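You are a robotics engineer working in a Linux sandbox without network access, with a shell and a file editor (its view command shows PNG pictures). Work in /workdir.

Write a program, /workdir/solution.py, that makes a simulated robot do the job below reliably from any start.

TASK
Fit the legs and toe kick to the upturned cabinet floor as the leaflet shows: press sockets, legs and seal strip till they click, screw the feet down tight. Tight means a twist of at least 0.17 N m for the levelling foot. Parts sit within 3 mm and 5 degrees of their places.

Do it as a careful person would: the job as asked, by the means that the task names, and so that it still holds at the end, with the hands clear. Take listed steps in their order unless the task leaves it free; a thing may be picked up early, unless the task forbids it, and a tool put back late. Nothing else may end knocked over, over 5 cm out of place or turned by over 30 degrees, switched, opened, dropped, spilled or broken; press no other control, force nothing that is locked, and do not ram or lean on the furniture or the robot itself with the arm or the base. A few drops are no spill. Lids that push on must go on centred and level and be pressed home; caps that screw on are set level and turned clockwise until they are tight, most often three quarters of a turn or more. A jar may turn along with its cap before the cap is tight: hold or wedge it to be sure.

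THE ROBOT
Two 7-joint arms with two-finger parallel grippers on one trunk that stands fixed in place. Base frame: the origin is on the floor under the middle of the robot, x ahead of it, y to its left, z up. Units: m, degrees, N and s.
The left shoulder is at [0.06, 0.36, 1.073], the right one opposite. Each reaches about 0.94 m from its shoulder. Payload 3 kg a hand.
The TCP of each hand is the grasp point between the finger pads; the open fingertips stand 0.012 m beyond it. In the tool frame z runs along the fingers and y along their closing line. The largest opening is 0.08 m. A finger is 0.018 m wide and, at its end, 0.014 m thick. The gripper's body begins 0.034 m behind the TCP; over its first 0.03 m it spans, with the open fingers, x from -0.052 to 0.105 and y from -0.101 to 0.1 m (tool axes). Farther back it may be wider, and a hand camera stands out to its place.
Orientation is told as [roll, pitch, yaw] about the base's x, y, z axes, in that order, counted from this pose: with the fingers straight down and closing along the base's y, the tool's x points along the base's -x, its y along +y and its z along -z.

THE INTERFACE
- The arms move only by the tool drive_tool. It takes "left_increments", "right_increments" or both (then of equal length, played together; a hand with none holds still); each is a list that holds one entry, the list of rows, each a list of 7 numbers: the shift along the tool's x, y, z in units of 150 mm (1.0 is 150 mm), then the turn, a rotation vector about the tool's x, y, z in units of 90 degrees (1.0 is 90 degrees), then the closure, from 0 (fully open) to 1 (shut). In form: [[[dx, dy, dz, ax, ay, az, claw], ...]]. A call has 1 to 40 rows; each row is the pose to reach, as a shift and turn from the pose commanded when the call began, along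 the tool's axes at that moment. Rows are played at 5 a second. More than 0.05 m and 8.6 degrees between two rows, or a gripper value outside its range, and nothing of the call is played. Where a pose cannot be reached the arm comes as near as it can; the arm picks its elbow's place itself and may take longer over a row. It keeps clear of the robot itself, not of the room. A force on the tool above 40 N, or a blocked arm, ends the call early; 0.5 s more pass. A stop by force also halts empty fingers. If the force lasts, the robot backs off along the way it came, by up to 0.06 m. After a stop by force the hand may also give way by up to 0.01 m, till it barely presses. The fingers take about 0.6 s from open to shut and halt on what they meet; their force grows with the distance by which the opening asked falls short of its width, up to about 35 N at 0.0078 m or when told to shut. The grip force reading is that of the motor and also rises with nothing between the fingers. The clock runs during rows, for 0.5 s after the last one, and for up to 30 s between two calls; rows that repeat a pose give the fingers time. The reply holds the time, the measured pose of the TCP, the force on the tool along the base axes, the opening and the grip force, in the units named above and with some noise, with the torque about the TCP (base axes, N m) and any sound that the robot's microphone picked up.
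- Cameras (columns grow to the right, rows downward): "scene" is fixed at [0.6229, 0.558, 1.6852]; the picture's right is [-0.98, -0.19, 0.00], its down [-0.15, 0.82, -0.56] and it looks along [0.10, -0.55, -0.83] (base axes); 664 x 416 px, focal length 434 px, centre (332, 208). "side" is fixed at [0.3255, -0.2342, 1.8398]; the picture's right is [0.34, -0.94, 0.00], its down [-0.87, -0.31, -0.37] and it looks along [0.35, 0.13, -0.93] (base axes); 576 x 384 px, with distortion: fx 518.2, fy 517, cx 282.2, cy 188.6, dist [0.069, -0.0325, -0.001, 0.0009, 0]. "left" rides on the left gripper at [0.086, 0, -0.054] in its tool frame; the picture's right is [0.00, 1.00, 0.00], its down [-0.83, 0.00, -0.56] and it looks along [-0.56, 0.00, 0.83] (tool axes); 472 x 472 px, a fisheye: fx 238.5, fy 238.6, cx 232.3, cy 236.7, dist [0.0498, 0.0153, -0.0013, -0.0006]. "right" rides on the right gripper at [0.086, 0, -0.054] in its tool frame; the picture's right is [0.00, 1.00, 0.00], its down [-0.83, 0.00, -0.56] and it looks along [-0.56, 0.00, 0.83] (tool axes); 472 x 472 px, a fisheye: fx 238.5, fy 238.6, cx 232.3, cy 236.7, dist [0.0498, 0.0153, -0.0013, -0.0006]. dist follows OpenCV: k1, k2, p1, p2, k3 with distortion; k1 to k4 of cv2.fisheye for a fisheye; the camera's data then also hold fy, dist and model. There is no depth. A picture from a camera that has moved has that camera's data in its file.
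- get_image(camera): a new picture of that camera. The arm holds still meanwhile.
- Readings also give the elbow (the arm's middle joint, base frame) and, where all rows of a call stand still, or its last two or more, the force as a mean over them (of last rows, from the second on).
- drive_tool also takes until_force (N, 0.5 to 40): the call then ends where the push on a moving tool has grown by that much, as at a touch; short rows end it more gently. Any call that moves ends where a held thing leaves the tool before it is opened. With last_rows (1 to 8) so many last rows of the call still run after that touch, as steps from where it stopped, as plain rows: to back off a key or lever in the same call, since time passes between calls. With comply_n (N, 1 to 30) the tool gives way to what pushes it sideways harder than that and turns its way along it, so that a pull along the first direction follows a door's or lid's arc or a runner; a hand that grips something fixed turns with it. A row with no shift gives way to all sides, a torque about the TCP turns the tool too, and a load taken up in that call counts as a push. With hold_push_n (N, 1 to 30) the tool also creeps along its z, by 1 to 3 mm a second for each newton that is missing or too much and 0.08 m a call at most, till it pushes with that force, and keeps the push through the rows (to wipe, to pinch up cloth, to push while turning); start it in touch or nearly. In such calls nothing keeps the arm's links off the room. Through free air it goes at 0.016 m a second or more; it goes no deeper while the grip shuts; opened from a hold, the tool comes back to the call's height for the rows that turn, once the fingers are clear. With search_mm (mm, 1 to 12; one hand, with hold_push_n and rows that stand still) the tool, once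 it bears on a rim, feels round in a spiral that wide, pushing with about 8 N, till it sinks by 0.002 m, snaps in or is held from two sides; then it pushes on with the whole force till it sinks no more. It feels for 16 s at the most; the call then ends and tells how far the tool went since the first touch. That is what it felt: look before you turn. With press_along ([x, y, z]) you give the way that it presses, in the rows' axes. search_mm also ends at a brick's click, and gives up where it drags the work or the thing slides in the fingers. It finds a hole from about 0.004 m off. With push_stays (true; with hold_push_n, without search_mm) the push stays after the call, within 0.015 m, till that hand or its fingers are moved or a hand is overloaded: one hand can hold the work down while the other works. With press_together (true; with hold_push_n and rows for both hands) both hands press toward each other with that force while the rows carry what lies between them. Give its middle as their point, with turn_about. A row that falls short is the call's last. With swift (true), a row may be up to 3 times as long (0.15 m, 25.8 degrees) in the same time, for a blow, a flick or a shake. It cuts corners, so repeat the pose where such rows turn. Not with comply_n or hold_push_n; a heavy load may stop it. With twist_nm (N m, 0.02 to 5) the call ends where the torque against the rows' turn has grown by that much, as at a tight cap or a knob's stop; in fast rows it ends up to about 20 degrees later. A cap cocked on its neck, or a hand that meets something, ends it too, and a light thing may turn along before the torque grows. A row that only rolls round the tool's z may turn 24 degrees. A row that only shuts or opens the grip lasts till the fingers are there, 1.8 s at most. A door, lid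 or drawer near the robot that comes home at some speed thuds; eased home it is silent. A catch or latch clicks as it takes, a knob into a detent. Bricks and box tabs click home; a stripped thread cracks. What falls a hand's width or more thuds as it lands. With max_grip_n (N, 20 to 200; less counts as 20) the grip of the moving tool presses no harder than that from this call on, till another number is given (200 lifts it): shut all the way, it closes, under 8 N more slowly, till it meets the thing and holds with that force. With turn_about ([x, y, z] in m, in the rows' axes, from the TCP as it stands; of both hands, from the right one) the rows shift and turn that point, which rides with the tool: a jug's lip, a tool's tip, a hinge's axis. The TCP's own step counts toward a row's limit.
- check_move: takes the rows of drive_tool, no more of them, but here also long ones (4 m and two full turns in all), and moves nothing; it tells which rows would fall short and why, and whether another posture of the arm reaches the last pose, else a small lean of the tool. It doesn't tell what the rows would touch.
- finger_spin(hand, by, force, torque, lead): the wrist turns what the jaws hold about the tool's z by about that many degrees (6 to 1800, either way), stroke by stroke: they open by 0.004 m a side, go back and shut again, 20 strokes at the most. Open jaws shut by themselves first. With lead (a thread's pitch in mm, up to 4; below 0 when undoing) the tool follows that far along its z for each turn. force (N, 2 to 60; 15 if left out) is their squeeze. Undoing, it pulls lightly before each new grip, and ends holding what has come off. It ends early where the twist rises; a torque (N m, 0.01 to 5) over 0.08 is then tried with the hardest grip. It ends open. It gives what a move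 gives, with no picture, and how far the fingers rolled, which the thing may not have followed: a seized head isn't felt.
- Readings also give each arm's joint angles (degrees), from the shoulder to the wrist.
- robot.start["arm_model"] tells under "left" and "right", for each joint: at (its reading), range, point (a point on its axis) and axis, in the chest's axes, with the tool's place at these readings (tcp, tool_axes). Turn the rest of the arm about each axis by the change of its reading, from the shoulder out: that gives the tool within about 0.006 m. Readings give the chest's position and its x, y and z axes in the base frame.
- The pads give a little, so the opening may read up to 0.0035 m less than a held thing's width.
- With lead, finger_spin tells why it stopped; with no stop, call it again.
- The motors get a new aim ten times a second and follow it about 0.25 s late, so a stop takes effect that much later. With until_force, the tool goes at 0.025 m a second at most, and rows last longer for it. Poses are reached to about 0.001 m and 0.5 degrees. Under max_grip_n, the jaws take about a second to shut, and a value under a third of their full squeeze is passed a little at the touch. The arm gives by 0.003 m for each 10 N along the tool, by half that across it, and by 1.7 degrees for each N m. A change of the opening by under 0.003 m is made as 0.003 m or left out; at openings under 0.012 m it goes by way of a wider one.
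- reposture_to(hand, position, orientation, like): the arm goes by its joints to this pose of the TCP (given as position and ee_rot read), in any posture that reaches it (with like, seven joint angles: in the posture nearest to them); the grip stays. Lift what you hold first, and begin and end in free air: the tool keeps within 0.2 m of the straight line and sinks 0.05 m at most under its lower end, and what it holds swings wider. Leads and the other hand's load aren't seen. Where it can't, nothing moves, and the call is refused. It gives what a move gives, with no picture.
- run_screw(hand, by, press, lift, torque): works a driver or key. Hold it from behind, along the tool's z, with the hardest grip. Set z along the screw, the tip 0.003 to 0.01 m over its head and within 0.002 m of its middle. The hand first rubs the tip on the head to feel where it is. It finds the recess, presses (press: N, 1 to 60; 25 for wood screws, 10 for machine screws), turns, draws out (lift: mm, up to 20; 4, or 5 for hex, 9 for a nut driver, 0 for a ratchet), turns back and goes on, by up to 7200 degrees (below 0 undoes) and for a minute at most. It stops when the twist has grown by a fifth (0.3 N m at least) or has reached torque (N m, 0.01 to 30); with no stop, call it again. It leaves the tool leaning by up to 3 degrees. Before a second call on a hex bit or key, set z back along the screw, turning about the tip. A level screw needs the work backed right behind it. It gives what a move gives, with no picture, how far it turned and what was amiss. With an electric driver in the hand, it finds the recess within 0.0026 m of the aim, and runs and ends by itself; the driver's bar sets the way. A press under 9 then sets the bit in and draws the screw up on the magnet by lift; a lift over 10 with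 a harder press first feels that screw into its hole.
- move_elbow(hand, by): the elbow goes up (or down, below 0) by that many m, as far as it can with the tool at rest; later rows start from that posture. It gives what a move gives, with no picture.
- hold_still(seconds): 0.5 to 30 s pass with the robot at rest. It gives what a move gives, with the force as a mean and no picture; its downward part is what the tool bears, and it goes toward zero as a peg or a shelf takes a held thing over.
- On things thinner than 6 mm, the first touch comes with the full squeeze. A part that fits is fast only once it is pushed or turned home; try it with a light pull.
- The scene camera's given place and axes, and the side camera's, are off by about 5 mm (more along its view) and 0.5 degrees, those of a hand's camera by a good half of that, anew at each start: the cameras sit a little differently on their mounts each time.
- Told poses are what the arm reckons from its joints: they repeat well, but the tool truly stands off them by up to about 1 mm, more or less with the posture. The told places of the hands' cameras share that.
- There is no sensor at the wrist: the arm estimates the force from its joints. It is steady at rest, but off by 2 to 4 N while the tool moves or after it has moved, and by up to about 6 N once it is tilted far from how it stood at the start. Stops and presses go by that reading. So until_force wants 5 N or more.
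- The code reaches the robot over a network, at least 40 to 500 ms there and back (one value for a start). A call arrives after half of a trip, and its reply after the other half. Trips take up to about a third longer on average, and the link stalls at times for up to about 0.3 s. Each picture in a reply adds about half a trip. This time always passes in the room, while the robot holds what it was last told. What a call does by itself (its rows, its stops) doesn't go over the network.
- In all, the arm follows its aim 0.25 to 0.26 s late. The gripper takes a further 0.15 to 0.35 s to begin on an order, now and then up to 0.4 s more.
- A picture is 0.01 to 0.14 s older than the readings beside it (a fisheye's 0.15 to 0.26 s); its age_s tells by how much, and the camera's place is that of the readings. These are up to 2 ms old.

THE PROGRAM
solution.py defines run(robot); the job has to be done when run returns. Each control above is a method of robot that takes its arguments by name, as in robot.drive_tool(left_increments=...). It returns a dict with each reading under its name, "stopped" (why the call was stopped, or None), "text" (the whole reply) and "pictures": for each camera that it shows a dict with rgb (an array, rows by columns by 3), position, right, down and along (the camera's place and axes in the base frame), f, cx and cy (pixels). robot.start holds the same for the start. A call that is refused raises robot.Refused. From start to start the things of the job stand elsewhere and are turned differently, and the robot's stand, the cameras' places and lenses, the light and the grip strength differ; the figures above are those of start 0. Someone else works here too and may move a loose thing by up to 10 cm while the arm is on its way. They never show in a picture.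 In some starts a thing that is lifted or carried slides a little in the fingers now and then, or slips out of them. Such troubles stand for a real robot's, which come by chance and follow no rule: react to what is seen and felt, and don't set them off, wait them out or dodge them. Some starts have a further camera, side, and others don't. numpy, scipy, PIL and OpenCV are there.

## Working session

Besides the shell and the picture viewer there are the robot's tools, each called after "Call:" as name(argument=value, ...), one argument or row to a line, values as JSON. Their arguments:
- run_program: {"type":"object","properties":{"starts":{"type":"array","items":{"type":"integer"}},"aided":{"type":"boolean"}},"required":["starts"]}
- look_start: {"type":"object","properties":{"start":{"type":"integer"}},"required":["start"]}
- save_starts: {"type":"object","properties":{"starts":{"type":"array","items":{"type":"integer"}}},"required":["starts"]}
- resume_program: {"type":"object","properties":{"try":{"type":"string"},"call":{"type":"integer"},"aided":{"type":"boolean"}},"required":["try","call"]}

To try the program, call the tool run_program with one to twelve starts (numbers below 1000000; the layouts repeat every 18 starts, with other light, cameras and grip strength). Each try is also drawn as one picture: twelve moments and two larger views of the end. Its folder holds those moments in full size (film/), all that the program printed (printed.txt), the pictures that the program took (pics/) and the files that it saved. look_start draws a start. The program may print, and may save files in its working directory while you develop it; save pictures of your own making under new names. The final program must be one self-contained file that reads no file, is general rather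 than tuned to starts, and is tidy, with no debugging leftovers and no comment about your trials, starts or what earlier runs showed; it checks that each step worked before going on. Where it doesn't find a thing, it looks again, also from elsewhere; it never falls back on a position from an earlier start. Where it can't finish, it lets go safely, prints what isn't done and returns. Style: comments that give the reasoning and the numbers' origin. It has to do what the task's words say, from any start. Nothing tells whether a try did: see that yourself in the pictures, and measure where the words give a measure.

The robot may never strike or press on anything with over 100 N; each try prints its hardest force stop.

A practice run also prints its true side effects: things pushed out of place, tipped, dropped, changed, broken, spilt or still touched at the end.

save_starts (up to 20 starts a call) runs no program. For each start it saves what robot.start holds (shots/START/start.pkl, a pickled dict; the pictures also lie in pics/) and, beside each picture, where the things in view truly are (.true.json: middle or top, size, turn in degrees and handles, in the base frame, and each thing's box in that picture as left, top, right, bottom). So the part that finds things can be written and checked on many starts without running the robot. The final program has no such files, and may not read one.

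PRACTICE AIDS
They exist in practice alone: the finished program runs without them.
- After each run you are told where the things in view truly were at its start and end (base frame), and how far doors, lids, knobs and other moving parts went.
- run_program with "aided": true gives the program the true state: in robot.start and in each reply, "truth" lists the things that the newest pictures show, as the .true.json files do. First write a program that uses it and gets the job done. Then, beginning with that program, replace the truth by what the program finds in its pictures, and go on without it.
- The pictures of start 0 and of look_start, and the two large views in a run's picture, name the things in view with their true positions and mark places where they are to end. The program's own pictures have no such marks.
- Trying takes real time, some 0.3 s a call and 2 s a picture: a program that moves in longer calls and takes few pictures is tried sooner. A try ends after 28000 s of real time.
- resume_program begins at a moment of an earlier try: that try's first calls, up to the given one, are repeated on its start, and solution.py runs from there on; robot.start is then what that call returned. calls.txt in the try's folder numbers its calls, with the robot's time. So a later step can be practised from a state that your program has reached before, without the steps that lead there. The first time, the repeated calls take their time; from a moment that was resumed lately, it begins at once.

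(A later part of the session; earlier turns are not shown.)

```bash
cd /workdir/dev; cat src/40* src/50*
```

```text
# ---------------------------------------------------------------------------------------------
# Moving an arm.
# ---------------------------------------------------------------------------------------------
class Trouble(Exception):
    """A step went wrong in a way that a new look and another attempt may mend."""


DOWN = np.diag([-1.0, 1.0, -1.0, 1.0])      # the tool with its fingers straight down
CAMERA = np.array([0.086, 0, -0.054])       # the hand's camera, in the tool frame
SIGHT = np.array([-0.56, 0, 0.83])          # and the way it looks
FINGERTIP = 12 * MM                         # beyond the TCP
PAD = 3.75 * MM                             # a pad's middle, beyond the TCP
OPEN = 0.08
FULL_STRETCH = 0.716                        # shoulder to wrist; a straight arm has 0.719


def tool(yaw, pitch=0, roll=0):
    return spin(Z, yaw) @ spin(Y, pitch) @ spin(X, roll) @ DOWN


def aimed(point, yaw, pitch, distance):
    """The tool pose whose camera has the point in the middle of its picture, that far away."""
    pose = tool(yaw, pitch)
    return shift(point - apply(pose, CAMERA + distance * SIGHT)) @ pose


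def backed(pose, distance):
    return pose @ shift(-distance * Z)


def raised(pose, height):
    return shift(height * Z) @ pose


def lean_and_yaw(pose):
    """The tool's orientation as a turn about the vertical and then a lean (rotation vector)."""
    lean = swing(-Z, pose[:3, 2])
    return rotation_vector(lean), bearing(lean[:3, :3].T @ -pose[:3, 0])


def apart(a, b):
    """How far two poses are from each other, in metres and in degrees."""
    return norm(place(a) - place(b)), norm(rotation_vector(inverse(a) @ b))


class Arm:
    def __init__(self, robot, readings, name):
        self.robot, self.readings, self.name = robot, readings, name
        self.side = 1 if name == 'left' else -1
        self.shoulder = np.array(readings['chest position']) + [0.06, 0.36 * self.side, 0]
        self.mount = np.zeros(6)        # where its camera truly sits, from the told pose
        self.drift = np.zeros(3)        # where this arm reads a point, from where the right one does
        self.held = None                # the part in the fingers, posed in the tool frame
        self.pinch = 0.0                # the opening at which it was gripped
        self.heard = ''
        self.aim, self.closure = self.pose, 1 - min(self.opening / OPEN, 1)

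    def reading(self, name):
        return self.readings[f'{self.name}_{name}']

    @property
    def pose(self):
        return shift(self.reading('position') - self.drift) @ tool(*self.reading('ee_rot')[::-1])

    @property
    def opening(self):
        return self.reading('opening')

    @property
    def load(self):
        """The held part where it is in the room."""
        return self.held.at(self.pose @ self.held.pose)

    def mid_yaw(self, point):
        """The yaw at which the last joint is in the middle of its range of 164 degrees each way."""
        return bearing(point - self.shoulder) - 45 * self.side

    def stretch(self, pose):
        """Shoulder to wrist; the wrist is 0.207 m behind the TCP and 0.088 m aside."""
        fingers = pose[..., :3, 2]
        wrist = pose[..., :3, 3] - 0.207 * fingers - self.shoulder
        return np.hypot(norm(np.cross(wrist, fingers)) - 0.088, (wrist * fingers).sum(-1))

    def strain(self, pose):
        """0 for an easy pose, more toward the arm's limits, infinite beyond."""
        stretch = self.stretch(pose)
        if stretch > FULL_STRETCH:
            return np.inf
        twist = abs(wrap(lean_and_yaw(pose)[1] - self.mid_yaw(place(pose))))
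        if twist > 152:
            return np.inf
        return 25 * ramp(stretch, 0.68, FULL_STRETCH) ** 2 + 10 * ramp(twist, 110, 152) + twist / 60

    def within_reach(self, pose):
        """The pose, drawn toward the shoulder as far as it must be."""
        while self.stretch(pose) > 0.69:
            pose = shift(0.005 * unit(self.shoulder - place(pose)) * [1, 1, 0]) @ pose
        return pose

    def path(self, waypoints, pace=0.04, start=None):
        """Poses a row apart. The yaw always goes the way round that the last joint allows."""
        poses = []
        for a, b in itertools.pairwise([self.aim if start is None else start, *waypoints]):
            ends = []
            for pose in (a, b):
                lean, yaw = lean_and_yaw(pose)
                mid = self.mid_yaw(place(pose))
                ends.append(np.r_[place(pose), lean, mid + wrap(yaw - mid)])
            change = ends[1] - ends[0]
            turn = np.hypot(norm(change[3:6]), change[6])
            count = int(max(norm(change[:3]) / pace, turn / 6.8)) + 1
            for row in np.linspace(*ends, count + 1)[1:]:
                poses.append(nudge(row[:6]) @ tool(row[6]))
        return poses

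    def drive(self, poses, **options):
        """Plays the poses, in as many calls as it takes. Returns why it was stopped, or None."""
        while poses:
            steps = [inverse(self.aim) @ pose for pose in poses[:40]]
            turns = [rotation_vector(step) for step in steps]
            count = next((i for i, turn in enumerate(turns) if norm(turn) > 165), len(steps))
            rows = [[*(place(step) / 0.15).tolist(), *(turn / 90).tolist(), float(self.closure)]
                    for step, turn in zip(steps[:count], turns)]
            reply = self.robot.drive_tool(**{self.name + '_increments': [rows]}, **options)
            self.readings.update(reply)
            self.heard += ' ' + str(reply.get('heard', ''))
            # Rows count from the commanded pose. The arm lands some 0.4 mm off it at random, so
            # it is tracked, and taken from the readings where the robot has changed it.
            goal, poses = poses[count - 1], poses[count:]
            error = inverse(goal) @ self.pose
            if reply['stopped'] or 'hold_push_n' in options or norm(place(error)) > 2 * MM:
                self.aim = self.pose
            else:
                self.aim = goal @ nudge(0.3 * np.r_[place(error), rotation_vector(error)])
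            if self.held and self.opening < self.pinch / 3:
                name, self.held = self.held.kind.name, None
                raise Trouble(f'the {name} slipped out of the {self.name} hand')
            if reply['stopped']:
                return reply['stopped']
        return None

    def move(self, *waypoints, pace=0.04):
        """Through free air; the last pose is repeated so that the arm stands still for a picture."""
        goal, poses = waypoints[-1], self.path(waypoints, pace)
        stopped = self.drive(poses + [goal])
        if not stopped and 2 * MM < apart(self.pose, goal)[0] < 0.03:      # what was left of a push
            stopped = self.drive(self.path([goal]) + [goal])
        distance, turn = apart(self.pose, goal)
        if stopped or distance > 5 * MM or turn > 4:
            raise Trouble(f'the {self.name} arm did not get there ({stopped or "out of reach"})')

    def feel(self, *waypoints, pace=0.002, force=6):
        """Moves till there or till it touches something; returns how far short it stopped."""
        self.drive(self.path(waypoints, pace), until_force=force)
        return apart(self.pose, waypoints[-1])[0]

    def downward(self):
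        """The way to aim for a straight push down. A loaded arm gives so that its hand would skid
        outward; aiming a fifth toward the shoulder cancels that."""
        return unit(0.2 * unit((self.shoulder - place(self.aim)) * [1, 1, 0]) - Z)

    def press(self, poses, force, **options):
        """Plays the poses while pushing down. The push stays on afterward."""
        along = (self.downward() @ self.aim[:3, :3]).tolist()
        return self.drive(poses, hold_push_n=force, press_along=along, **options)

    def open(self, opening):
        self.held, self.closure = None, 1 - opening / OPEN
        self.drive([self.aim])

    def grip(self, held, force=200, square=True):
        """Shuts the jaws on a part. The pads give, so the opening reads up to 3.5 mm too little."""
        self.closure = 1
        self.drive([self.aim] * 2, max_grip_n=force)
        excess = self.opening / MM - held.kind.width
        if self.opening < 5 * MM or (square and not -4 < excess < 2.5):
            raise Trouble(f'the {self.name} hand did not get hold of the {held.kind.name}')
        self.held, self.pinch = held, self.opening

    def look(self):
        picture = self.robot.get_image(camera=self.name)['pictures'][self.name]
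        return View(picture, self.mount, self.pose, self.opening, self.drift)


# ---------------------------------------------------------------------------------------------
# What stands where, and which hand poses that leaves free. Costs count in degrees of tilt.
# ---------------------------------------------------------------------------------------------
HOVER = 0.06            # a hand comes to a part from this far back along its fingers
PLAY = 14 * MM          # the jaws open this much wider than the part
LEAST_ROOM = 3 * MM
STEEPEST_PUSH = 22      # the arm gives unevenly, so a more tilted hand would push sideways


@dataclasses.dataclass(eq=False)
class Grasp:
    arm: Arm
    thing: Thing
    held: Thing         # the same in the tool frame
    cost: float = 0.0
    square: bool = True     # else the shutting jaws will shove or turn the part

    @property
    def pose(self):
        return self.thing.pose @ inverse(self.held.pose)

    @property
    def opening(self):
        return self.thing.kind.width * MM + PLAY if self.square else OPEN


def is_upright(thing):
    return thing.pose[2, 2] > 0.95


def hand(pose, opening):
    return Thing(hand_solids(round(opening / MM)), pose)


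def from_above(kind, yaw, pitch):
    """The part in the tool frame, gripped at its handle by a hand that is turned so."""
    return kind.at(inverse(shift(kind.handle * MM * Z) @ tool(yaw, pitch) @ shift(-PAD * Z)))


def headings(thing):
    """The yaws at which the jaws close squarely on a resting part."""
    if thing.kind in (BOARD, STRIP):
        return bearing(thing.pose[:, 0]) + np.array([0, 180])
    if abs(thing.pose[2, 2]) > 0.95:
        return bearing(thing.pose[:, 0]) + np.arange(0, 360, 15)
    return bearing(thing.pose[:, 2]) + np.array([0, 180])


def feasible(arm, thing, points, angles, offsets, costs, square):
    """Grasps from arrays of points on the part, the tool's yaw, pitch and roll, and the pads'
    offsets from the points. Only those that the arm reaches are kept, 3000 at the most."""
    poses = np.tile(DOWN, (len(angles), 1, 1))
    poses[:, :3, :3] = Rotation.from_euler('ZYX', angles, degrees=True).as_matrix() @ DOWN[:3, :3]
    poses[:, :3, 3] = points + np.einsum('nij,nj->ni', poses[:, :3, :3], offsets - PAD * Z)
    # The fingertips must stay off the ground, and off a socket's plate: the hand may go higher.
    floor = thing.heights()[0] + (20 * MM if thing.kind is SOCKET and is_upright(thing) else 2 * MM)
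    aside = (thing.kind.width * MM + PLAY if square else OPEN) / 2 + 14 * MM
    lifts = np.maximum(floor - poses[:, 2] @ [0, 0, FINGERTIP, 1] + abs(poses[:, 2, :2]) @ [9 * MM, aside], 0)
    poses[:, 2, 3] += lifts
    for i in np.flatnonzero((lifts < 6 * MM) & (arm.stretch(poses) < FULL_STRETCH))[:3000]:
        cost = costs[i] + arm.strain(poses[i]) + lifts[i] / MM
        if cost < np.inf:
            yield Grasp(arm, thing, thing.at(inverse(poses[i]) @ thing.pose), cost, square)


def square_grasps(arm, thing):
    """The ways to take a resting part without disturbing it."""
    lying_leg = thing.kind is LEG and not is_upright(thing)
    # A leg is taken near its plain end, which leaves room for the other hand.
    point = apply(thing.pose, (16 if lying_leg else thing.kind.handle) * MM * Z)
    angles = np.array(list(itertools.product(headings(thing), range(-40, 41, 5),
                                             (0, -10, 10) if lying_leg else (0,))))
    return feasible(arm, thing, point, angles, 0 * angles, abs(angles) @ [0, 1, 2], True)


def awkward_grasps(arm, thing):
    """Ways to get a far or cramped part out of its corner: anywhere along it, askew, with the
    edges of the pads, or off centre between wide open jaws. Too many for a grid, so sampled."""
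    middle, run, most_skew = thing.kind.handle * Z, 0 * Z, 8
    if thing.kind is LEG and not is_upright(thing):
        middle, run, most_skew = 31 * Z, 26 * Z, 55
    elif thing.kind in (BOARD, STRIP):
        run = 70 * X
    random, count = np.random.default_rng(0), 300000
    points = apply(thing.pose, (middle + random.uniform(-1, 1, (count, 1)) * run) * MM)
    angles = random.uniform(-1, 1, (count, 3)) * [most_skew, 50, 13]
    offsets = random.uniform(-1, 1, (count, 3)) * [5, OPEN / MM / 2 - thing.kind.width / 2 - 3, 4]
    costs = abs(angles) @ [1, 0.3, 1] + abs(offsets) @ [2, 1, 2]
    angles[:, 0] += random.choice(headings(thing), count)
    return feasible(arm, thing, points, angles, offsets * MM, costs, False)


class World:
    def __init__(self, bench, leaflet):
        self.bench, self.leaflet = bench, leaflet
        self.clutter = np.empty((0, 3))
        self.loose = []
        self.fitted = {}        # (kind, station): the part, posed in the panel's frame

    @property
    def panel(self):
        return self.bench.panel

    def assembly(self, keys=None):
        return [part.at(self.panel @ part.pose) for key, part in self.fitted.items()
                if keys is None or key in keys]

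    def fixtures(self):
        return [Thing(PANEL, self.panel), self.leaflet] + self.assembly()

    def lacking(self, kind):
        """How many parts of the kind are neither fitted nor known to lie somewhere."""
        return kind.count - [t.kind for t in self.loose + list(self.fitted.values())].count(kind)

    def seat(self, kind, station):
        """Where the part belongs. Toe kick and strip have no station."""
        if station is not None:
            return self.panel @ shift(STATIONS[station] + kind.seat * MM * Z)
        in_front = STATIONS[2:].mean(0) - CLIP_Y * MM * X
        return self.panel @ shift(in_front + kind.seat * MM * Z) @ spin(Z, -90)

    def review(self, views):
        """Measures anew the loose parts that the views show well; forgets those that are gone."""
        for thing in list(self.loose):
            others = [other for other in self.loose + self.fixtures() if other is not thing]
            clear = [view for view in views if norm(view.eye - thing.centre) < 0.33
                     and view.shows(thing.core(), others).mean() > 0.7]
            if clear:
                measured, support = judge(clear, thing, others)
                thing.pose = measured.pose
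                if support < 0.5:
                    self.loose.remove(thing)

    def cloud(self, without=None):
        """Points on everything that a hand could meet. The panel's lie 3 mm low, so that a part
        or a fingertip may come down on it."""
        parts = [thing for thing in self.loose + self.assembly() if thing is not without]
        return np.concatenate([self.clutter, self.leaflet.skin(8 * MM),
                               Thing(PANEL + CORNER_BLOCKS, raised(self.panel, -3 * MM)).skin(8 * MM)]
                              + [thing.skin(5 * MM) for thing in parts])

    def room(self, poses, opening, cloud, held=None, enough=0.012, least=LEAST_ROOM):
        """The least distance of the hand, and of what it holds, from anything, up to `enough`."""
        solids = hand_solids(round(opening / MM))
        whole, body = Thing(solids, np.eye(4)), Thing(solids[4:], np.eye(4))
        for pose in poses:
            corners = apply(pose, body.corners)
            # One wall stands at the bench's back edge, another 0.1 m beyond its right edge.
            enough = min(enough, corners[:, 2].min() - self.bench.height - 5 * MM,
                         self.bench.high[0] - corners[:, 0].max(),
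                         corners[:, 1].min() - self.bench.low[1] + 0.1)
            enough = whole.at(pose).gap(cloud, enough)
            if held:
                enough = held.at(pose @ held.pose).gap(cloud, enough)
            if enough < least:
                break
        return enough

    def crowding(self, pose, opening, cloud):
        """A cost for coming to the pose along the fingers and leaving upward; infinite if blocked."""
        way = [backed(pose, d) for d in (0, 0.015, 0.035, HOVER)] + [raised(pose, h) for h in (0.025, 0.05)]
        room = self.room(way, opening, cloud)
        return np.inf if room < LEAST_ROOM else 3 * (0.012 - room) / MM

    def hindrance(self, grasp, cloud):
        """The same for a grasp, whose hand must also clear the part itself."""
        own = hand(grasp.pose, grasp.opening).gap(grasp.thing.skin(3 * MM), 0.01)
        if own < (0.5 if grasp.square else 2.5) * MM:
            return np.inf
        return self.crowding(grasp.pose, grasp.opening, cloud)

    def seating(self, arm, held, station, cloud=None):
        """The cost and the tool's pose for fitting the held part, and for a foot the degrees that
        it can be turned from there. Without a cloud, a quick lower bound that ignores obstacles."""
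        kind, seat = held.kind, self.seat(held.kind, station)
        tilt = angle(held.pose[:3, 2], -Z)
        if tilt > (STEEPEST_PUSH if kind is not FOOT else 37):
            return np.inf, None, 0
        if cloud is None and not kind.period:
            return tilt, None, 0
        options = []
        for turn in range(0, -360, -(kind.period or 15)):       # clockwise
            pose = seat @ spin(Z, turn) @ inverse(held.pose)
            cost = tilt + arm.strain(pose) + arm.strain(raised(pose, 0.05))
            if cloud is not None and cost < np.inf:
                cost += self.crowding(pose, kind.width * MM + PLAY, cloud)
            options.append((cost, pose, 0))
        if kind is FOOT:
            free = [cost < np.inf for cost, _, _ in options] * 2 + [False]
            spans = [15 * (min(free.index(False, i) - i, 19) - 1) for i in range(len(options))]
            options = [(tilt + cost / 5 + 2000 / span if span >= 30 else np.inf, pose, span)
                       for (cost, pose, _), span in zip(options, spans)]
        return min(options, key=lambda option: option[0])

    def passing(self, giver, taker, held, station, cloud):
        """The cost of handing the part over in the air, the giver's pose, and the taker's grasp."""
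        kind, opening = held.kind, held.kind.width * MM + PLAY
        if held.pose[0, 2] > 0.5:       # the giver's camera is in the way
            return np.inf, None, None
        givers = hand(np.eye(4), opening).skin(6 * MM)
        # The taker's jaws close the same way as the giver's, or across them.
        yaws = bearing(held.pose[1, :3]) + np.arange(0, 360, 90)
        best = np.inf, None, None
        for pitch, yaw in itertools.product(sorted(range(-25, 26, 5), key=abs), yaws):
            taken = from_above(kind, yaw, pitch)
            relative = held.pose @ inverse(taken.pose)
            if abs(pitch) > best[0] or min(hand(backed(relative, d), opening).gap(givers, 0.01)
                                           for d in (0, 0.03, HOVER)) < 5 * MM:
                continue
            # The hands meet from left and right, leaning alike.
            across, up = unit(Z - relative[:3, 2]) * -giver.side, unit(-Z - relative[:3, 2])
            frame = np.eye(4)
            frame[:3, :3] = [np.cross(across, up), across, up]
            for height in (0.13, 0.155, 0.18):
                meeting = place(self.panel) + [0, 0.06 * giver.side, height]
                pose = shift(meeting - apply(frame, held.centre)) @ frame
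                takes = [backed(pose @ relative, d) for d in (0, HOVER)]
                cost = giver.strain(pose) + taker.strain(takes[0])
                if cost < best[0] and self.room([pose, backed(pose, HOVER), *takes], opening, cloud) > 0.01:
                    cost += self.seating(taker, taken, station, cloud)[0]
                    if cost < best[0]:
                        best = cost, pose, Grasp(taker, held.at(pose @ held.pose), taken)
                    break
        return best

    def spots(self, kind, near):
        """Flat, roomy places to lay a part on, the nearest to a point first."""
        radius = 0.045
        points = grid(self.bench.low, self.bench.high, self.bench.height, 0.02).reshape(-1, 3)
        points = points[self.bench.holds(points, radius + 0.02)]
        on_panel = self.bench.on_panel(points, -radius)
        on_panel &= norm(points[:, None, :2] - apply(self.panel, STATIONS)[:, :2]).min(1) > 0.065
        points[on_panel, 2] = self.panel[2, 3]
        points = points[(on_panel & (kind is SOCKET)) | ~self.bench.on_panel(points, radius + 0.02)]
        cloud = self.cloud()
        standing = cloud[~self.bench.on_panel(cloud, 0.02) | (cloud[:, 2] > self.panel[2, 3])]
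        room = cKDTree(standing[:, :2]).query(points[:, :2])[0]
        cost = norm((points - near)[:, :2]) + 3 * np.maximum(0.08 - room, 0)
        return [points[i] for i in np.argsort(cost) if room[i] > radius + 0.01]

    def layings(self, arm, held, spot, cloud):
        """Tool poses that set the held part down at the spot in its usual way, easiest first."""
        rest = held.kind.resting(0, spot[0], spot[1], 0, spot[2]).pose
        if held.kind is LEG:        # rolled about its axis till the fingers point down most
            rest = rest @ spin(Z, bearing(-rest[2, :3]) - bearing(held.pose[2, :3]))
        poses = [spin(Z, yaw, spot) @ rest @ inverse(held.pose) for yaw in range(0, 360, 15)]
        for pose in sorted(poses, key=arm.strain):
            laid = held.at(pose @ held.pose)
            if (pose[2, 2] < -0.6 and arm.strain(pose) < 20 and laid.gap(cloud, 0.01) > 2 * MM
                    and self.bench.holds(apply(laid.pose, laid.corners)).all()
                    and self.crowding(pose, min(arm.opening + PLAY, OPEN), cloud) < np.inf):
                yield pose
```

```bash
cd /workdir/dev; cat src/60*; cat debug.py
```

```text
# ---------------------------------------------------------------------------------------------
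# The job.
# ---------------------------------------------------------------------------------------------
class Unfinished(Exception):
    """The job cannot go on."""


def aligned(thing, seat):
    """The least motion that takes the part to the seat, given its symmetry."""
    motion = shift(place(seat) - place(thing.pose)) @ swing(thing.pose[:3, 2], seat[:3, 2], place(thing.pose))
    if thing.kind.period:
        off = bearing((inverse(seat) @ motion @ thing.pose)[:, 0])
        motion = spin(seat[:3, 2], -wrap(off, thing.kind.period), place(seat)) @ motion
    return motion


class Job:
    def __init__(self, robot):
        readings = dict(robot.start)
        self.arms = self.left, self.right = [Arm(robot, readings, name) for name in ('left', 'right')]
        self.world = None
        self.last_seen = np.zeros(3)        # where a part was last handled

    def partner(self, arm):
        return self.right if arm is self.left else self.left

    # ----- Getting about

    def route(self, arm, goal):
        """Up, across and down, as low as leaves 20 mm of room: what slips then falls least."""
        if self.world is None:
            return arm.move(goal)
        cloud, start = self.world.cloud(), arm.aim
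        opening = arm.opening if arm.held else max(arm.opening, (1 - arm.closure) * OPEN)
        lowest = min(start[2, 3], goal[2, 3])
        for height, inward in itertools.product(np.arange(lowest, 1.15, 0.015), (0, 0.06, 0.12)):
            ends = [raised(pose, max(height - pose[2, 3], 0)) for pose in (start, goal)]
            half = arm.path(ends[1:], start=ends[0])
            way = [ends[0], shift(-inward * X) @ half[len(half) // 2], ends[1]]
            across = arm.path(way, pace=0.02, start=ends[0])
            # Even unseen, no small part stands higher than 45 mm.
            under = min((arm.held.at(pose @ arm.held.pose) if arm.held else hand(pose, opening)).heights()[0]
                        for pose in across)
            if (under > self.world.bench.height + 0.05 and max(map(arm.stretch, across)) < FULL_STRETCH + MM
                    and self.world.room(across, opening, cloud, arm.held, 0.02, 0.02) >= 0.02):
                return arm.move(*(pose for pose in way if apart(pose, start)[0] > MM), goal)
        raise Trouble(f'no free way for the {arm.name} arm')

    def park(self, arm):
        home = shift([0.47, 0.42 * arm.side, 1.03]) @ tool(0)
        if apart(arm.pose, home)[0] > 0.01:
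            self.route(arm, home)

    def travel(self, arm, goal):
        self.park(self.partner(arm))
        self.route(arm, goal)

    def look_from(self, arm, pose):
        self.travel(arm, arm.within_reach(pose))
        return arm.look()

    # ----- Finding things

    def find_panel(self):
        """The panel's rough pose from its 16 peg holes, whose spacing also tells its height."""
        for x, y in ((0.51, -0.15), (0.58, 0.0), (0.58, -0.3), (0.45, -0.05)):
            view = self.look_from(self.right, shift([x, y, 1.08]) @ tool(0))
            for below in (0.34, 0.38, 0.30, 0.42, 0.26):
                middle = np.array([x + 0.17, y, 1.08 - below])
                panel, count = match_panel(find_holes(view, middle, 0.3))
                if count >= 13:
                    return panel
        raise Unfinished('the cabinet floor was not found')

    def calibrate_hand(self, arm, rough):
        """Finds how the camera sits on this hand, and returns the panel's pose as it sees it."""
        views = []
        for ahead, aside, yaw, pitch, distance in (
                (-0.01, -0.07, 0, 10, 0.26), (-0.01, 0.07, 0, 10, 0.26), (-0.01, 0.03, 50, 10, 0.22),
                (0.04, 0.03, -10, 0, 0.20), (-0.03, 0.02, -70, 10, 0.22), (-0.01, 0.03, -150, 15, 0.24)):
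            point = apply(rough, [ahead, aside * arm.side, 0])
            views.append(self.look_from(arm, aimed(point, yaw * arm.side, pitch, distance)))
        found = calibrate(views, rough)
        if found:
            # Pictures leave 2 mm of doubt between the camera's height and the panel's: feel it.
            touch = shift(apply(found[1], [-0.08, 0.02 * arm.side, FINGERTIP])) @ tool(-45 * arm.side)
            arm.closure = 1
            arm.move(raised(touch, 0.05), raised(touch, 0.012))
            touched = arm.feel(raised(touch, -0.012), force=5) > 3 * MM
            found = touched and calibrate(views, found[1], arm.pose[2, 3] - FINGERTIP)
            arm.move(raised(touch, 0.02))
            arm.closure = 0
            arm.move(raised(touch, 0.2))
        if not found:
            raise Trouble(f'the {arm.name} camera could not be set up on the peg holes')
        arm.mount, panel = found
        return panel

    def survey(self, arm, panel, second=False):
        """Three views of the bench on this arm's side of the panel; or three from other places."""
        stands = (((-0.10, 0.22, 20, 15), (0.12, 0.37, -30, 5), (-0.02, 0.37, -110, 10)) if second else
                  ((-0.03, 0.31, 0, 10), (0.13, 0.31, 0, 0), (0.07, 0.36, -75, 10)))
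        return [self.look_from(arm, shift(place(panel) + [ahead, aside * arm.side, 0.25])
                               @ tool(yaw * arm.side, pitch))
                for ahead, aside, yaw, pitch in stands]

    def collect(self, views, side):
        """Adds the lacking parts that the views show on that side of the panel."""
        world, bench = self.world, self.world.bench
        span = sorted(world.panel[1, 3] + side * np.array([0.1, 0.6]))
        area = np.array([[bench.low[0], max(span[0], bench.low[1] - 0.02)], [bench.high[0], span[1]]])
        models = [kind.resting(0, 0, 0, 0, bench.height) for kind in KINDS if world.lacking(kind)]
        return find_parts(views, models, area, bench, world.loose + world.fixtures())

    def adopt(self, found):
        for thing in sorted(found, key=lambda thing: -thing.support):
            if self.world.lacking(thing.kind) and thing.gap(self.world.clutter, 1) > 0:
                self.world.loose.append(thing)

    def set_up(self):
        panel = self.calibrate_hand(self.right, self.find_panel())
        views = {self.right: self.survey(self.right, panel)}
        self.left.drift = place(self.calibrate_hand(self.left, panel)) - place(panel)
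        views[self.left] = self.survey(self.left, panel)
        every = views[self.left] + views[self.right]
        bench = Bench(panel, every)
        self.world = World(bench, find_leaflet(every, bench))
        self.adopt([thing for arm in self.arms for thing in self.collect(views[arm], arm.side)])
        self.world.clutter = find_clutter(every, bench, self.world.loose + self.world.fixtures())

    def search(self):
        """Looks over the bench again, first where a part was last handled, till nothing lacks."""
        nearest = sorted(self.arms, key=lambda arm: norm(arm.shoulder - self.last_seen))
        for second, arm in itertools.product((False, True), nearest):
            if any(map(self.world.lacking, KINDS)):
                views = self.survey(arm, self.world.panel, second)
                self.world.review(views)
                self.adopt(self.collect(views, arm.side))

    # ----- Choosing how

    def onward(self, arm, held, station, cloud):
        """The cost of getting a held part to its seat without laying it down."""
        if angle(held.pose[:3, 2], -Z) < 40:
            return self.world.seating(arm, held, station, cloud)[0]
        return 10 + self.world.passing(arm, self.partner(arm), held, station, cloud)[0]

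    def choose_grasp(self, things, ways, station=..., limit=np.inf):
        """The cheapest of the ways to take one of the things. If a station is given, the part has
        to get there without being laid down, and that counts too."""
        world, options, known, best = self.world, [], {}, None
        for thing, arm in itertools.product(things, self.arms):
            cloud = world.cloud(without=thing)
            for grasp in ways(arm, thing):
                upright = station is not ... and is_upright(thing)
                options.append((grasp.cost + (world.seating(arm, grasp.held, station)[0] if upright else 0),
                                grasp, cloud))
        for least, grasp, cloud in sorted(options, key=lambda option: option[0]):
            if least >= limit:
                break
            grasp.cost += world.hindrance(grasp, cloud)
            if grasp.cost < limit and station is not ...:
                # Grasps that hold the part alike, but for its symmetry, go on alike.
                pose, period = grasp.held.pose, grasp.thing.kind.period
                key = (grasp.arm, *pose[:3, 2].round(2), *place(pose).round(3),
                       period and round(bearing(pose[1, :3])) % period)
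                if key not in known:
                    known[key] = self.onward(grasp.arm, grasp.held, station, cloud)
                grasp.cost += known[key]
            if grasp.cost < limit:
                best, limit = grasp, grasp.cost
        return best

    # ----- Handling

    def check_hold(self, arm, view=None):
        """Measures how the part sits in the fingers. One picture hardly tells its distance, so it
        is taken to sit about as before, unless a slide between the pads fits clearly better."""
        view = view or arm.look()
        fit = Fit([view], [arm.load], [0.5 * MM, 1.5 * MM, 0.25 * MM, 0.3, 0.4, 1.5], arm.pose)
        support, pose = fit.support + 0.12, fit.motion @ arm.load.pose
        for down, aside, swivel in itertools.product((0, 6, 12), (0, 6, -6), (0, 12, -12)):
            if support > 0.85:
                break
            guess = arm.held.at(arm.pose @ nudge(np.array([aside * MM, 0, down * MM, 0, swivel, 0])) @ arm.held.pose)
            fit = Fit([view], [guess], [3 * MM, 1.5 * MM, 3 * MM, 1, 5, 3], arm.pose)
            if fit.support > support:
                support, pose = fit.support, fit.motion @ guess.pose
        if support > 0.5:
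            arm.held = arm.held.at(inverse(arm.pose) @ pose)

    def close_in(self, grasp):
        """From the hover pose to the part, and grips it."""
        arm = grasp.arm
        if arm.feel(grasp.pose, pace=0.005, force=7) > 2 * MM:
            raise Trouble(f'the {arm.name} hand met something on its way to the {grasp.thing.kind.name}')
        arm.grip(grasp.held, square=grasp.square)
        if not grasp.square:    # the jaws have centred it, and if they shut to its width, turned it
            pose = shift(-apply(arm.held.pose, arm.held.solids[0].centre) * Y) @ arm.held.pose
            if arm.opening / MM < arm.held.kind.width + 2:
                pose = swing(pose[:3, 2], pose[:3, 2] * [1, 0, 1]) @ pose
            arm.held = arm.held.at(pose)

    def take(self, grasp):
        arm, thing, world = grasp.arm, grasp.thing, self.world
        self.last_seen = thing.centre
        arm.closure = 1 - grasp.opening / OPEN
        # A long part is looked at from higher up, so that an end of it shows.
        self.travel(arm, backed(grasp.pose, HOVER if thing.radius < 0.1 else 0.13))
        view = arm.look()
        others = [other for other in world.loose + world.fixtures() if other is not thing]
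        measured, support = judge([view], thing, others)
        world.review([view])
        if support < 0.55:
            world.loose = [other for other in world.loose if other is not thing]
            raise Trouble(f'the {thing.kind.name} is not where it was')
        thing.pose = measured.pose
        if world.hindrance(grasp, world.cloud(without=thing)) == np.inf:
            raise Trouble(f'there is less room round the {thing.kind.name} than it seemed')
        arm.move(backed(grasp.pose, 0.045))
        world.loose = [other for other in world.loose if other is not thing]
        self.close_in(grasp)
        arm.move(raised(arm.aim, 0.035), pace=0.015)
        self.check_hold(arm)

    def let_go(self, arm):
        arm.open(min(arm.opening + PLAY, OPEN))
        arm.move(backed(arm.aim, HOVER), pace=0.02)

    def hand_over(self, giver, pose, grasp):
        taker = grasp.arm
        self.travel(giver, pose)
        self.check_hold(giver)
        giver.move(pose @ aligned(giver.held, inverse(pose) @ grasp.thing.pose))
        taker.closure = 1 - grasp.opening / OPEN
        self.route(taker, backed(grasp.pose, 0.11))
        taker.move(backed(grasp.pose, 0.05))
        fit = Fit([taker.look()], [grasp.thing], [3 * MM] * 3 + [2] * 3, shift(grasp.thing.centre),
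                  [hand(giver.pose, giver.opening)])
        if fit.support < 0.5:
            raise Trouble(f'the {grasp.thing.kind.name} is not where the {taker.name} hand expects it')
        grasp.thing.pose = fit.motion @ grasp.thing.pose
        taker.move(backed(grasp.pose, 0.04))
        self.close_in(grasp)
        self.let_go(giver)
        self.park(giver)
        self.check_hold(taker)

    def choose_laying(self, arm, station):
        """A tool pose that sets the held part down where it can be taken on from best."""
        world, held = self.world, arm.held
        cloud = world.cloud()
        near = place(world.panel) + [-0.03, 0.25 * arm.side, 0]
        if held.kind is SOCKET:
            near = place(world.panel)
        ways = (pose for spot in world.spots(held.kind, near)[:80:2]
                for pose in itertools.islice(world.layings(arm, held, spot, cloud), 0, None, 3))
        best, limit = None, 100
        for count, pose in enumerate(itertools.islice(ways, 24)):
            grasp = self.choose_grasp([held.at(pose @ held.pose)], square_grasps, station, limit)
            if grasp:
                best, limit = pose, grasp.cost
            if limit < 25 + 5 * count:
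                break
        if best is None:
            raise Trouble(f'no place to lay the {held.kind.name} down')
        return best

    def lay_down(self, arm, pose):
        world, held = self.world, arm.held
        self.travel(arm, raised(pose, 0.03))
        self.last_seen = place(pose)
        arm.feel(raised(pose, -3 * MM), force=5)
        self.let_go(arm)
        world.loose.append(held.at(pose @ held.pose))

    # ----- Fitting

    def sight_seat(self, view, kind, station, hidden_by):
        """The part's seat as this picture shows it. The same picture shows the held part, so the
        errors of arm and camera drop out."""
        world = self.world
        holes = [Thing(HOLE, world.panel @ shift(hole)) for number, hole in enumerate(HOLES)
                 if (SOCKET, number // 4) not in world.fitted]
        seat = world.seat(kind, station)
        fit = Fit([view], holes + world.assembly(), [2 * MM, 2 * MM, 0.5 * MM, 0, 0, 0.5],
                  shift(place(seat)), hidden_by + world.loose, windows=(3, 2, 1.2, 0.8))
        if fit.support < 0.4:
            raise Trouble('the cabinet floor is not where it was')
        # The panel has 2 mm of play between its corner blocks; the bench keeps its height.
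        world.bench.panel = raised(fit.motion @ world.panel, -fit.step[2])
        return fit.motion @ seat

    def set_on(self, arm, station, pose):
        """Lines the part up over its seat and lowers it till it bears. Returns the seated pose."""
        kind = arm.held.kind
        above = (kind.entry + 12) * MM
        self.travel(arm, raised(pose, above))
        for _ in range(4):
            view = arm.look()
            self.check_hold(arm, view)
            pose = aligned(arm.load, self.sight_seat(view, kind, station, [arm.load])) @ arm.pose
            distance, turn = apart(arm.pose, raised(pose, above))
            if distance < 2.5 * MM and turn < 1.5:
                break
            arm.move(raised(pose, above))
        arm.heard = ''
        arm.feel(raised(pose, above - 8 * MM), raised(pose, -MM))
        if arm.pose[2, 3] - pose[2, 3] > {SOCKET: 5, LEG: 8, BOARD: 5, FOOT: 11.5, STRIP: 99}[kind] * MM:
            arm.press([arm.aim] * 10, 10, search_mm=4)
        return pose

    def press_home(self, arm, pose):
        if 'snap' not in arm.heard:
            arm.press([arm.aim] * 10, 30)
        for _ in range(5):      # beyond 30 N, in steps of about 4 N up to the robot's own stop
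            if 'snap' in arm.heard or arm.drive([shift(2.2 * MM * arm.downward()) @ arm.aim] * 3):
                break
        arm.press([arm.aim] * 5, 2)
        if 'snap' not in arm.heard:
            raise Trouble(f'the {arm.held.kind.name} did not click')

    def screw_down(self, arm, station, pose, span):
        world, seat = self.world, pose @ arm.held.pose
        axis, cloud = place(seat), world.cloud()
        best = min((from_above(FOOT, 0, pitch) for pitch in range(-30, 31, 5)),
                   key=lambda held: world.seating(arm, held, station, cloud)[0])
        _, start, full_span = world.seating(arm, best, station, cloud)
        start = shift(axis - place(world.seat(FOOT, station))) @ start
        turned = 0
        while turned < 1800:
            for done in range(0, span, 90):
                level = raised(pose, arm.pose[2, 3] - pose[2, 3])
                turns = np.linspace(done, min(done + 90, span), (min(90, span - done) + 7) // 8 + 1)[1:]
                stopped = arm.press([spin(Z, -turn, axis) @ level for turn in turns], 5, twist_nm=0.5)
                proud = arm.pose[2, 3] - pose[2, 3]
                turned += turns[-1] - done
                if stopped and proud < 2 * MM:
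                    arm.drive([spin(Z, -turn, axis) @ arm.aim for turn in (3, 6, 9, 12, 12, 12)])
                    twist = arm.reading('wrist_torque')[2]
                    held = arm.held
                    arm.open(FOOT.width * MM + PLAY)
                    if twist - arm.reading('wrist_torque')[2] > 0.3:
                        return
                    arm.grip(held, force=20)
                if stopped:
                    break
            arm.open(FOOT.width * MM + PLAY)
            back = (bearing(inverse(start)[:3, :3].T @ X) - bearing(arm.aim[:3, 0])) % 360
            pose, span, level = start, full_span, raised(start, proud)
            ways = [spin(Z, -turn, axis) @ level for turn in np.arange(0, span + 1, 7.5)]
            nearest = int(np.argmin([apart(way, arm.aim)[1] for way in ways]))
            arm.move(*ways[nearest::-1])
            arm.grip(best, force=20)
        raise Trouble('the foot does not get tight')

    def check_fitted(self, arm, kind, station):
        """Looks at the part once the hand has let go of it."""
        world = self.world
        view = arm.look()
        part = kind.at(world.seat(kind, station))
        seat = self.sight_seat(view, kind, station, [part])
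        part = kind.at(seat)
        fit = Fit([view], [part], [0.5 * MM, 0.5 * MM, 3 * MM, 1, 1, 1 if kind.period else 0], seat, world.assembly())
        if fit.support < 0.5 or abs(fit.step[2]) > 2.5 * MM:
            print(f'The {kind.name} does not sit right.')
        world.fitted[kind, station] = kind.at(inverse(world.panel) @ world.seat(kind, station))

    def install(self, arm, station, pose, span):
        kind = arm.held.kind
        self.last_seen = place(pose)
        pose = self.set_on(arm, station, pose)
        if kind is FOOT:
            self.screw_down(arm, station, pose, span)
        elif kind is BOARD:
            if arm.pose[2, 3] - pose[2, 3] > 2 * MM:
                raise Trouble('the toe kick does not slide down the legs')
        else:
            self.press_home(arm, pose)
        self.let_go(arm)
        self.check_fitted(arm, kind, station)

    def advance(self, kind, station):
        """Does the next step toward having a part of that kind fitted at the station."""
        world = self.world
        arm = next((arm for arm in self.arms if arm.held), None)
        if arm is None:
            self.search()
            things = [thing for thing in world.loose if thing.kind is kind]
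            grasp = self.choose_grasp(things, square_grasps, station)
            if grasp:
                return self.take(grasp)
            grasp = self.choose_grasp(things, square_grasps) or self.choose_grasp(things, awkward_grasps)
            if grasp is None:
                raise Unfinished(f'no {kind.name} is in reach')
            self.take(grasp)
            return self.lay_down(grasp.arm, self.choose_laying(grasp.arm, station))
        cloud = world.cloud()
        cost, pose, span = world.seating(arm, arm.held, station, cloud)
        if cost < np.inf:
            return self.install(arm, station, pose, span)
        if angle(arm.held.pose[:3, 2], -Z) > 40:
            cost, pose, grasp = world.passing(arm, self.partner(arm), arm.held, station, cloud)
            if cost < np.inf:
                return self.hand_over(arm, pose, grasp)
        return self.lay_down(arm, self.choose_laying(arm, station))

    def back_off(self):
        for arm in self.arms:
            if arm.held:
                arm.move(raised(arm.aim, 0.04))
            elif arm.pose[2, 3] < 1.0:
                arm.open(max(arm.opening, 0.05))
                arm.move(backed(arm.aim, 0.04))

    def work(self):
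        self.set_up()
        for kind, station in STEPS:
            for _ in range(14):
                try:
                    self.advance(kind, station)
                except Trouble as trouble:
                    print(f'Trouble: {trouble}.')
                    self.back_off()
                if (kind, station) in self.world.fitted:
                    break
            else:
                raise Unfinished(f'the {kind.name} could not be fitted')


# The far stations come first, so that a leaning hand never has to reach over a taller part.
STEPS = [(kind, station) for kind in KINDS for station in (range(4) if kind.count > 1 else [None])]


def run(robot):
    job = Job(robot)
    try:
        job.work()
    except Unfinished as reason:
        print(f'Stopped: {reason}.')
    for arm in job.arms:
        job.park(arm)


# ======================= development only =======================
import pickle, time, traceback, sys, os
np.set_printoptions(precision=2, suppress=True, linewidth=200)
_LOG = open('log.txt', 'w', buffering=1); _S = {'call': 0, 'pic': 0, 'job': None, 'truth': None, 't': 0, 'depth': 0}
def log(*a): print(f"[{_S['call']:4d} {_S['t']:6.1f}]", *a, file=_LOG)
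_print = print
def print(*a, **k):
    _print(*a, **k)
    if 'file' not in k: log('PRINT', *a)
def _pp(T):
    l, y = lean_and_yaw(T); return f"{place(T)*1000} lean {l[:2]} yaw {y:.1f}"
class _Robot:
    def __init__(s, r): s.r = r; s.start = r.start
    def __getattr__(s, name):
        def f(**k):
            r = getattr(s.r, name)(**k); _S['call'] += 1; _S['t'] = r.get('time_s', _S['t'])
            if r.get('truth'): _S['truth'] = r['truth']
            h = 'left' if 'left_increments' in k or k.get('hand') == 'left' else 'right'
            if name != 'get_image' and h + '_position' in r:
                n = len(k[h + '_increments'][0]) if h + '_increments' in k else 0
                o = {a: b for a, b in k.items() if 'increments' not in a and a != 'press_along'}
                extra = {a: b for a, b in r.items() if not a.startswith(('left', 'right', 'chest', 'time', 'text', 'stopped', 'pictures', 'truth'))}
                log('    .', h[0], name if name != 'drive_tool' else n, o or '', np.array(r[h + '_position']) * 1000, r[h + '_ee_rot'], 'F', r[h + '_force'], 'T', r[h + '_wrist_torque'], 'o', r[h + '_opening'], r[h + '_finger_force'], 'J', np.array(r[h + '_joint angles']).round().astype(int), extra or '', ('STOP ' + r['stopped'][:110]) if r['stopped'] else '')
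            return r
        return f
_look = Arm.look
def _newlook(self):
    picture = self.robot.get_image(camera=self.name)['pictures'][self.name]
    v = View(picture, self.mount, self.pose, self.opening, self.drift); v.n = _S['pic']; _S['pic'] += 1
    w = _S['job'].world
    th = lambda t: (t.kind.name, t.pose)
    pickle.dump(dict(pic={k: x for k, x in picture.items()}, mount=self.mount, pose=self.pose, opening=self.opening, drift=self.drift, truth=_S['truth'], held=self.held and th(self.held), name=self.name, call=_S['call'],
                     loose=w and [th(t) for t in w.loose], fitted=w and [th(t) for t in w.assembly()], panel=w and w.panel), open(f'v{v.n:03d}.pkl', 'wb'))
    log('  look', v.n, self.name); return v
Arm.look = _newlook
_fit = Fit.__init__
def _newfit(self, views, things, doubt, axes, *a, **k):
    _fit(self, views, things, doubt, axes, *a, **k)
    who = sys._getframe(1).f_code.co_name
    if who not in ('fit_resting', 'find_leaflet'):
        log('  fit', who, [v.n for v in views], len(things), 'step', self.step * [1e3, 1e3, 1e3, 1, 1, 1], 'spread', self.spread * [1e3, 1e3, 1e3, 1, 1, 1], f'seen {self.seen:.2f} sup {self.support:.2f}')
Fit.__init__ = _newfit
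def _short(x):
    if isinstance(x, Arm): return x.name
    if isinstance(x, Kind): return x.name
    if isinstance(x, Grasp): return f'Grasp({x.arm.name} {x.thing.kind.name} {x.thing.centre*1000} {_pp(x.pose)} cost {x.cost:.0f})'
    if isinstance(x, np.ndarray) and x.shape == (4, 4): return _pp(x)
    if isinstance(x, (int, float, str, type(None))): return str(x)
    if isinstance(x, Thing): return f'{x.kind and x.kind.name}@{x.centre*1000}'
    return type(x).__name__
def _trace(cls, name, after=None):
    f = getattr(cls, name)
    def g(self, *a, **k):
        t = time.process_time(); log('>', name, *map(_short, a))
        r = f(self, *a, **k); dt = time.process_time() - t
        if r is not None or after or dt > 3: log('<', name, _short(r), f'{dt:.1f}s', after(self, *a) if after else '')
        return r
    setattr(cls, name, g)
def _dump(job, *a):
    w = job.world
    pickle.dump(dict(low=w.bench.low, high=w.bench.high, panel=w.panel, leaflet=w.leaflet.pose, clutter=w.clutter, loose=[(t.kind.name, t.pose) for t in w.loose], mounts=[a.mount for a in job.arms], drift=job.left.drift), open('world.pkl', 'wb'))
    return f'panel {place(w.panel)*1000} {bearing(w.panel[:,0]):.2f} drift {job.left.drift*1000} bench {w.bench.low} {w.bench.high} clutter {len(w.clutter)} ' + ' | '.join(f'{_short(t)} {getattr(t,"support",0):.2f}' for t in w.loose)
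for _n in TRACE: 
    if hasattr(Job, _n): _trace(Job, _n, {'set_up': _dump, 'check_hold': lambda j, arm, *a: f'{place(arm.held.pose)*1000} axis {arm.held.pose[:3,2]}', 'set_on': lambda j, arm, *a: f'z {arm.pose[2,3]*1000:.1f}'}.get(_n))
_init = Job.__init__
def _newinit(self, robot): _S['job'] = self; _init(self, robot)
Job.__init__ = _newinit
_run = run
def run(robot):
    t = time.process_time()
    try: _run(_Robot(robot))
    except Exception:
        log(traceback.format_exc()); _print(traceback.format_exc()[-600:])
    log('END cpu', time.process_time() - t)
```

```bash
cd /workdir/dev; ./L 024_start4 | tail -50; echo; tail -40 ../runs/024_start4/log.txt | cut -c1-330
```

```text
[ 204  387.5] > take Grasp(left leg [873.41 307.04 736.8 ] [854.16 297.85 740.54] lean [ 2.15 -4.51] yaw 25.5 cost 39)
[ 205  391.0] PRINT Trouble: the right arm did not get there (stopped in row 7 (right hand): the arm was blocked (forearm on something outside); the commanded pose is now the measured one).
[ 205  391.0] > back_off
[ 207  393.2] Traceback (most recent call last):
  File "solution.py", line 1535, in work
    self.advance(kind, station)
    ~~~~~~~~~~~~^^^^^^^^^^^^^^^
  File "solution.py", line 1506, in advance
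    return self.take(grasp)
           ~~~~~~~~~^^^^^^^
  File "solution.py", line 1615, in g
    r = f(self, *a, **k); dt = time.process_time() - t
  File "solution.py", line 1323, in take
    self.travel(arm, backed(grasp.pose, HOVER if thing.radius < 0.1 else 0.13))
    ~~~~~~~~~~~^^^^^^^^^^^^^^^^^^^^^^^^^^^^^^^^^^^^^^^^^^^^^^^^^^^^^^^^^^^^^^^^
  File "solution.py", line 1169, in travel
    self.park(self.partner(arm))
    ~~~~~~~~~^^^^^^^^^^^^^^^^^^^
  File "solution.py", line 1166, in park
    self.route(arm, home)
    ~~~~~~~~~~^^^^^^^^^^^
  File "solution.py", line 1160, in route
    return arm.move(*(pose for pose in way if apart(pose, start)[0] > MM), goal)
           ~~~~~~~~^^^^^^^^^^^^^^^^^^^^^^^^^^^^^^^^^^^^^^^^^^^^^^^^^^^^^^^^^^^^^
  File "solution.py", line 826, in move
    raise Trouble(f'the {self.name} arm did not get there ({stopped or "out of reach"})')
<run_path>.Trouble: the right arm did not get there (stopped in row 7 (right hand): the arm was blocked (forearm on something outside); the commanded pose is now the measured one)

During handling of the above exception, another exception occurred:

Traceback (most recent call last):
  File "solution.py", line 1631, in run
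    try: _run(_Robot(robot))
         ~~~~^^^^^^^^^^^^^^^
  File "solution.py", line 1552, in run
    job.work()
    ~~~~~~~~^^
  File "solution.py", line 1538, in work
    self.back_off()
    ~~~~~~~~~~~~~^^
  File "solution.py", line 1615, in g
    r = f(self, *a, **k); dt = time.process_time() - t
  File "solution.py", line 1528, in back_off
    arm.move(backed(arm.aim, 0.04))
    ~~~~~~~~^^^^^^^^^^^^^^^^^^^^^^^
  File "solution.py", line 826, in move
    raise Trouble(f'the {self.name} arm did not get there ({stopped or "out of reach"})')
<run_path>.Trouble: the right arm did not get there (stopped in row 2 (right hand): the arm was blocked (forearm on something outside); the commanded pose is now the measured one)

[ 207  393.2] END cpu 43.09436266

  File "solution.py", line 1615, in g
    r = f(self, *a, **k); dt = time.process_time() - t
  File "solution.py", line 1323, in take
    self.travel(arm, backed(grasp.pose, HOVER if thing.radius < 0.1 else 0.13))
    ~~~~~~~~~~~^^^^^^^^^^^^^^^^^^^^^^^^^^^^^^^^^^^^^^^^^^^^^^^^^^^^^^^^^^^^^^^^
  File "solution.py", line 1169, in travel
    self.park(self.partner(arm))
    ~~~~~~~~~^^^^^^^^^^^^^^^^^^^
  File "solution.py", line 1166, in park
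    self.route(arm, home)
    ~~~~~~~~~~^^^^^^^^^^^
  File "solution.py", line 1160, in route
    return arm.move(*(pose for pose in way if apart(pose, start)[0] > MM), goal)
           ~~~~~~~~^^^^^^^^^^^^^^^^^^^^^^^^^^^^^^^^^^^^^^^^^^^^^^^^^^^^^^^^^^^^^
  File "solution.py", line 826, in move
    raise Trouble(f'the {self.name} arm did not get there ({stopped or "out of reach"})')
<run_path>.Trouble: the right arm did not get there (stopped in row 7 (right hand): the arm was blocked (forearm on something outside); the commanded pose is now the measured one)

During handling of the above exception, another exception occurred:

Traceback (most recent call last):
  File "solution.py", line 1631, in run
    try: _run(_Robot(robot))
         ~~~~^^^^^^^^^^^^^^^
  File "solution.py", line 1552, in run
    job.work()
    ~~~~~~~~^^
  File "solution.py", line 1538, in work
    self.back_off()
    ~~~~~~~~~~~~~^^
  File "solution.py", line 1615, in g
    r = f(self, *a, **k); dt = time.process_time() - t
  File "solution.py", line 1528, in back_off
    arm.move(backed(arm.aim, 0.04))
    ~~~~~~~~^^^^^^^^^^^^^^^^^^^^^^^
  File "solution.py", line 826, in move
    raise Trouble(f'the {self.name} arm did not get there ({stopped or "out of reach"})')
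<run_path>.Trouble: the right arm did not get there (stopped in row 2 (right hand): the arm was blocked (forearm on something outside); the commanded pose is now the measured one)

[ 207  393.2] END cpu 43.09436266
```

```bash
cd /workdir/dev; ./L 024_start7 | tail -40; echo; tail -36 ../runs/024_start7/log.txt | cut -c1-330; ls ../runs/024_start7 | grep -v pkl
```

```text
  File "solution.py", line 1519, in advance
    return self.hand_over(arm, pose, grasp)
           ~~~~~~~~~~~~~~^^^^^^^^^^^^^^^^^^
  File "solution.py", line 1615, in g
    r = f(self, *a, **k); dt = time.process_time() - t
  File "solution.py", line 1346, in hand_over
    self.travel(giver, pose)
    ~~~~~~~~~~~^^^^^^^^^^^^^
  File "solution.py", line 1170, in travel
    self.route(arm, goal)
    ~~~~~~~~~~^^^^^^^^^^^
  File "solution.py", line 1160, in route
    return arm.move(*(pose for pose in way if apart(pose, start)[0] > MM), goal)
           ~~~~~~~~^^^^^^^^^^^^^^^^^^^^^^^^^^^^^^^^^^^^^^^^^^^^^^^^^^^^^^^^^^^^^
  File "solution.py", line 826, in move
    raise Trouble(f'the {self.name} arm did not get there ({stopped or "out of reach"})')
<run_path>.Trouble: the right arm did not get there (stopped in row 2 (right hand): the arm was blocked; the commanded pose is now the measured one)

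During handling of the above exception, another exception occurred:

Traceback (most recent call last):
  File "solution.py", line 1631, in run
    try: _run(_Robot(robot))
         ~~~~^^^^^^^^^^^^^^^
  File "solution.py", line 1552, in run
    job.work()
    ~~~~~~~~^^
  File "solution.py", line 1538, in work
    self.back_off()
    ~~~~~~~~~~~~~^^
  File "solution.py", line 1615, in g
    r = f(self, *a, **k); dt = time.process_time() - t
  File "solution.py", line 1525, in back_off
    arm.move(raised(arm.aim, 0.04))
    ~~~~~~~~^^^^^^^^^^^^^^^^^^^^^^^
  File "solution.py", line 826, in move
    raise Trouble(f'the {self.name} arm did not get there ({stopped or "out of reach"})')
<run_path>.Trouble: the right arm did not get there (stopped in row 2 (right hand): the arm was blocked; the commanded pose is now the measured one)

[ 141  278.6] END cpu 41.993896333

    r = f(self, *a, **k); dt = time.process_time() - t
  File "solution.py", line 1346, in hand_over
    self.travel(giver, pose)
    ~~~~~~~~~~~^^^^^^^^^^^^^
  File "solution.py", line 1170, in travel
    self.route(arm, goal)
    ~~~~~~~~~~^^^^^^^^^^^
  File "solution.py", line 1160, in route
    return arm.move(*(pose for pose in way if apart(pose, start)[0] > MM), goal)
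           ~~~~~~~~^^^^^^^^^^^^^^^^^^^^^^^^^^^^^^^^^^^^^^^^^^^^^^^^^^^^^^^^^^^^^
  File "solution.py", line 826, in move
    raise Trouble(f'the {self.name} arm did not get there ({stopped or "out of reach"})')
<run_path>.Trouble: the right arm did not get there (stopped in row 2 (right hand): the arm was blocked; the commanded pose is now the measured one)

During handling of the above exception, another exception occurred:

Traceback (most recent call last):
  File "solution.py", line 1631, in run
    try: _run(_Robot(robot))
         ~~~~^^^^^^^^^^^^^^^
  File "solution.py", line 1552, in run
    job.work()
    ~~~~~~~~^^
  File "solution.py", line 1538, in work
    self.back_off()
    ~~~~~~~~~~~~~^^
  File "solution.py", line 1615, in g
    r = f(self, *a, **k); dt = time.process_time() - t
  File "solution.py", line 1525, in back_off
    arm.move(raised(arm.aim, 0.04))
    ~~~~~~~~^^^^^^^^^^^^^^^^^^^^^^^
  File "solution.py", line 826, in move
    raise Trouble(f'the {self.name} arm did not get there ({stopped or "out of reach"})')
<run_path>.Trouble: the right arm did not get there (stopped in row 2 (right hand): the arm was blocked; the commanded pose is now the measured one)

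[ 141  278.6] END cpu 41.993896333
calls.txt
film
film.png
log.txt
pics
printed.txt
solution.py
```

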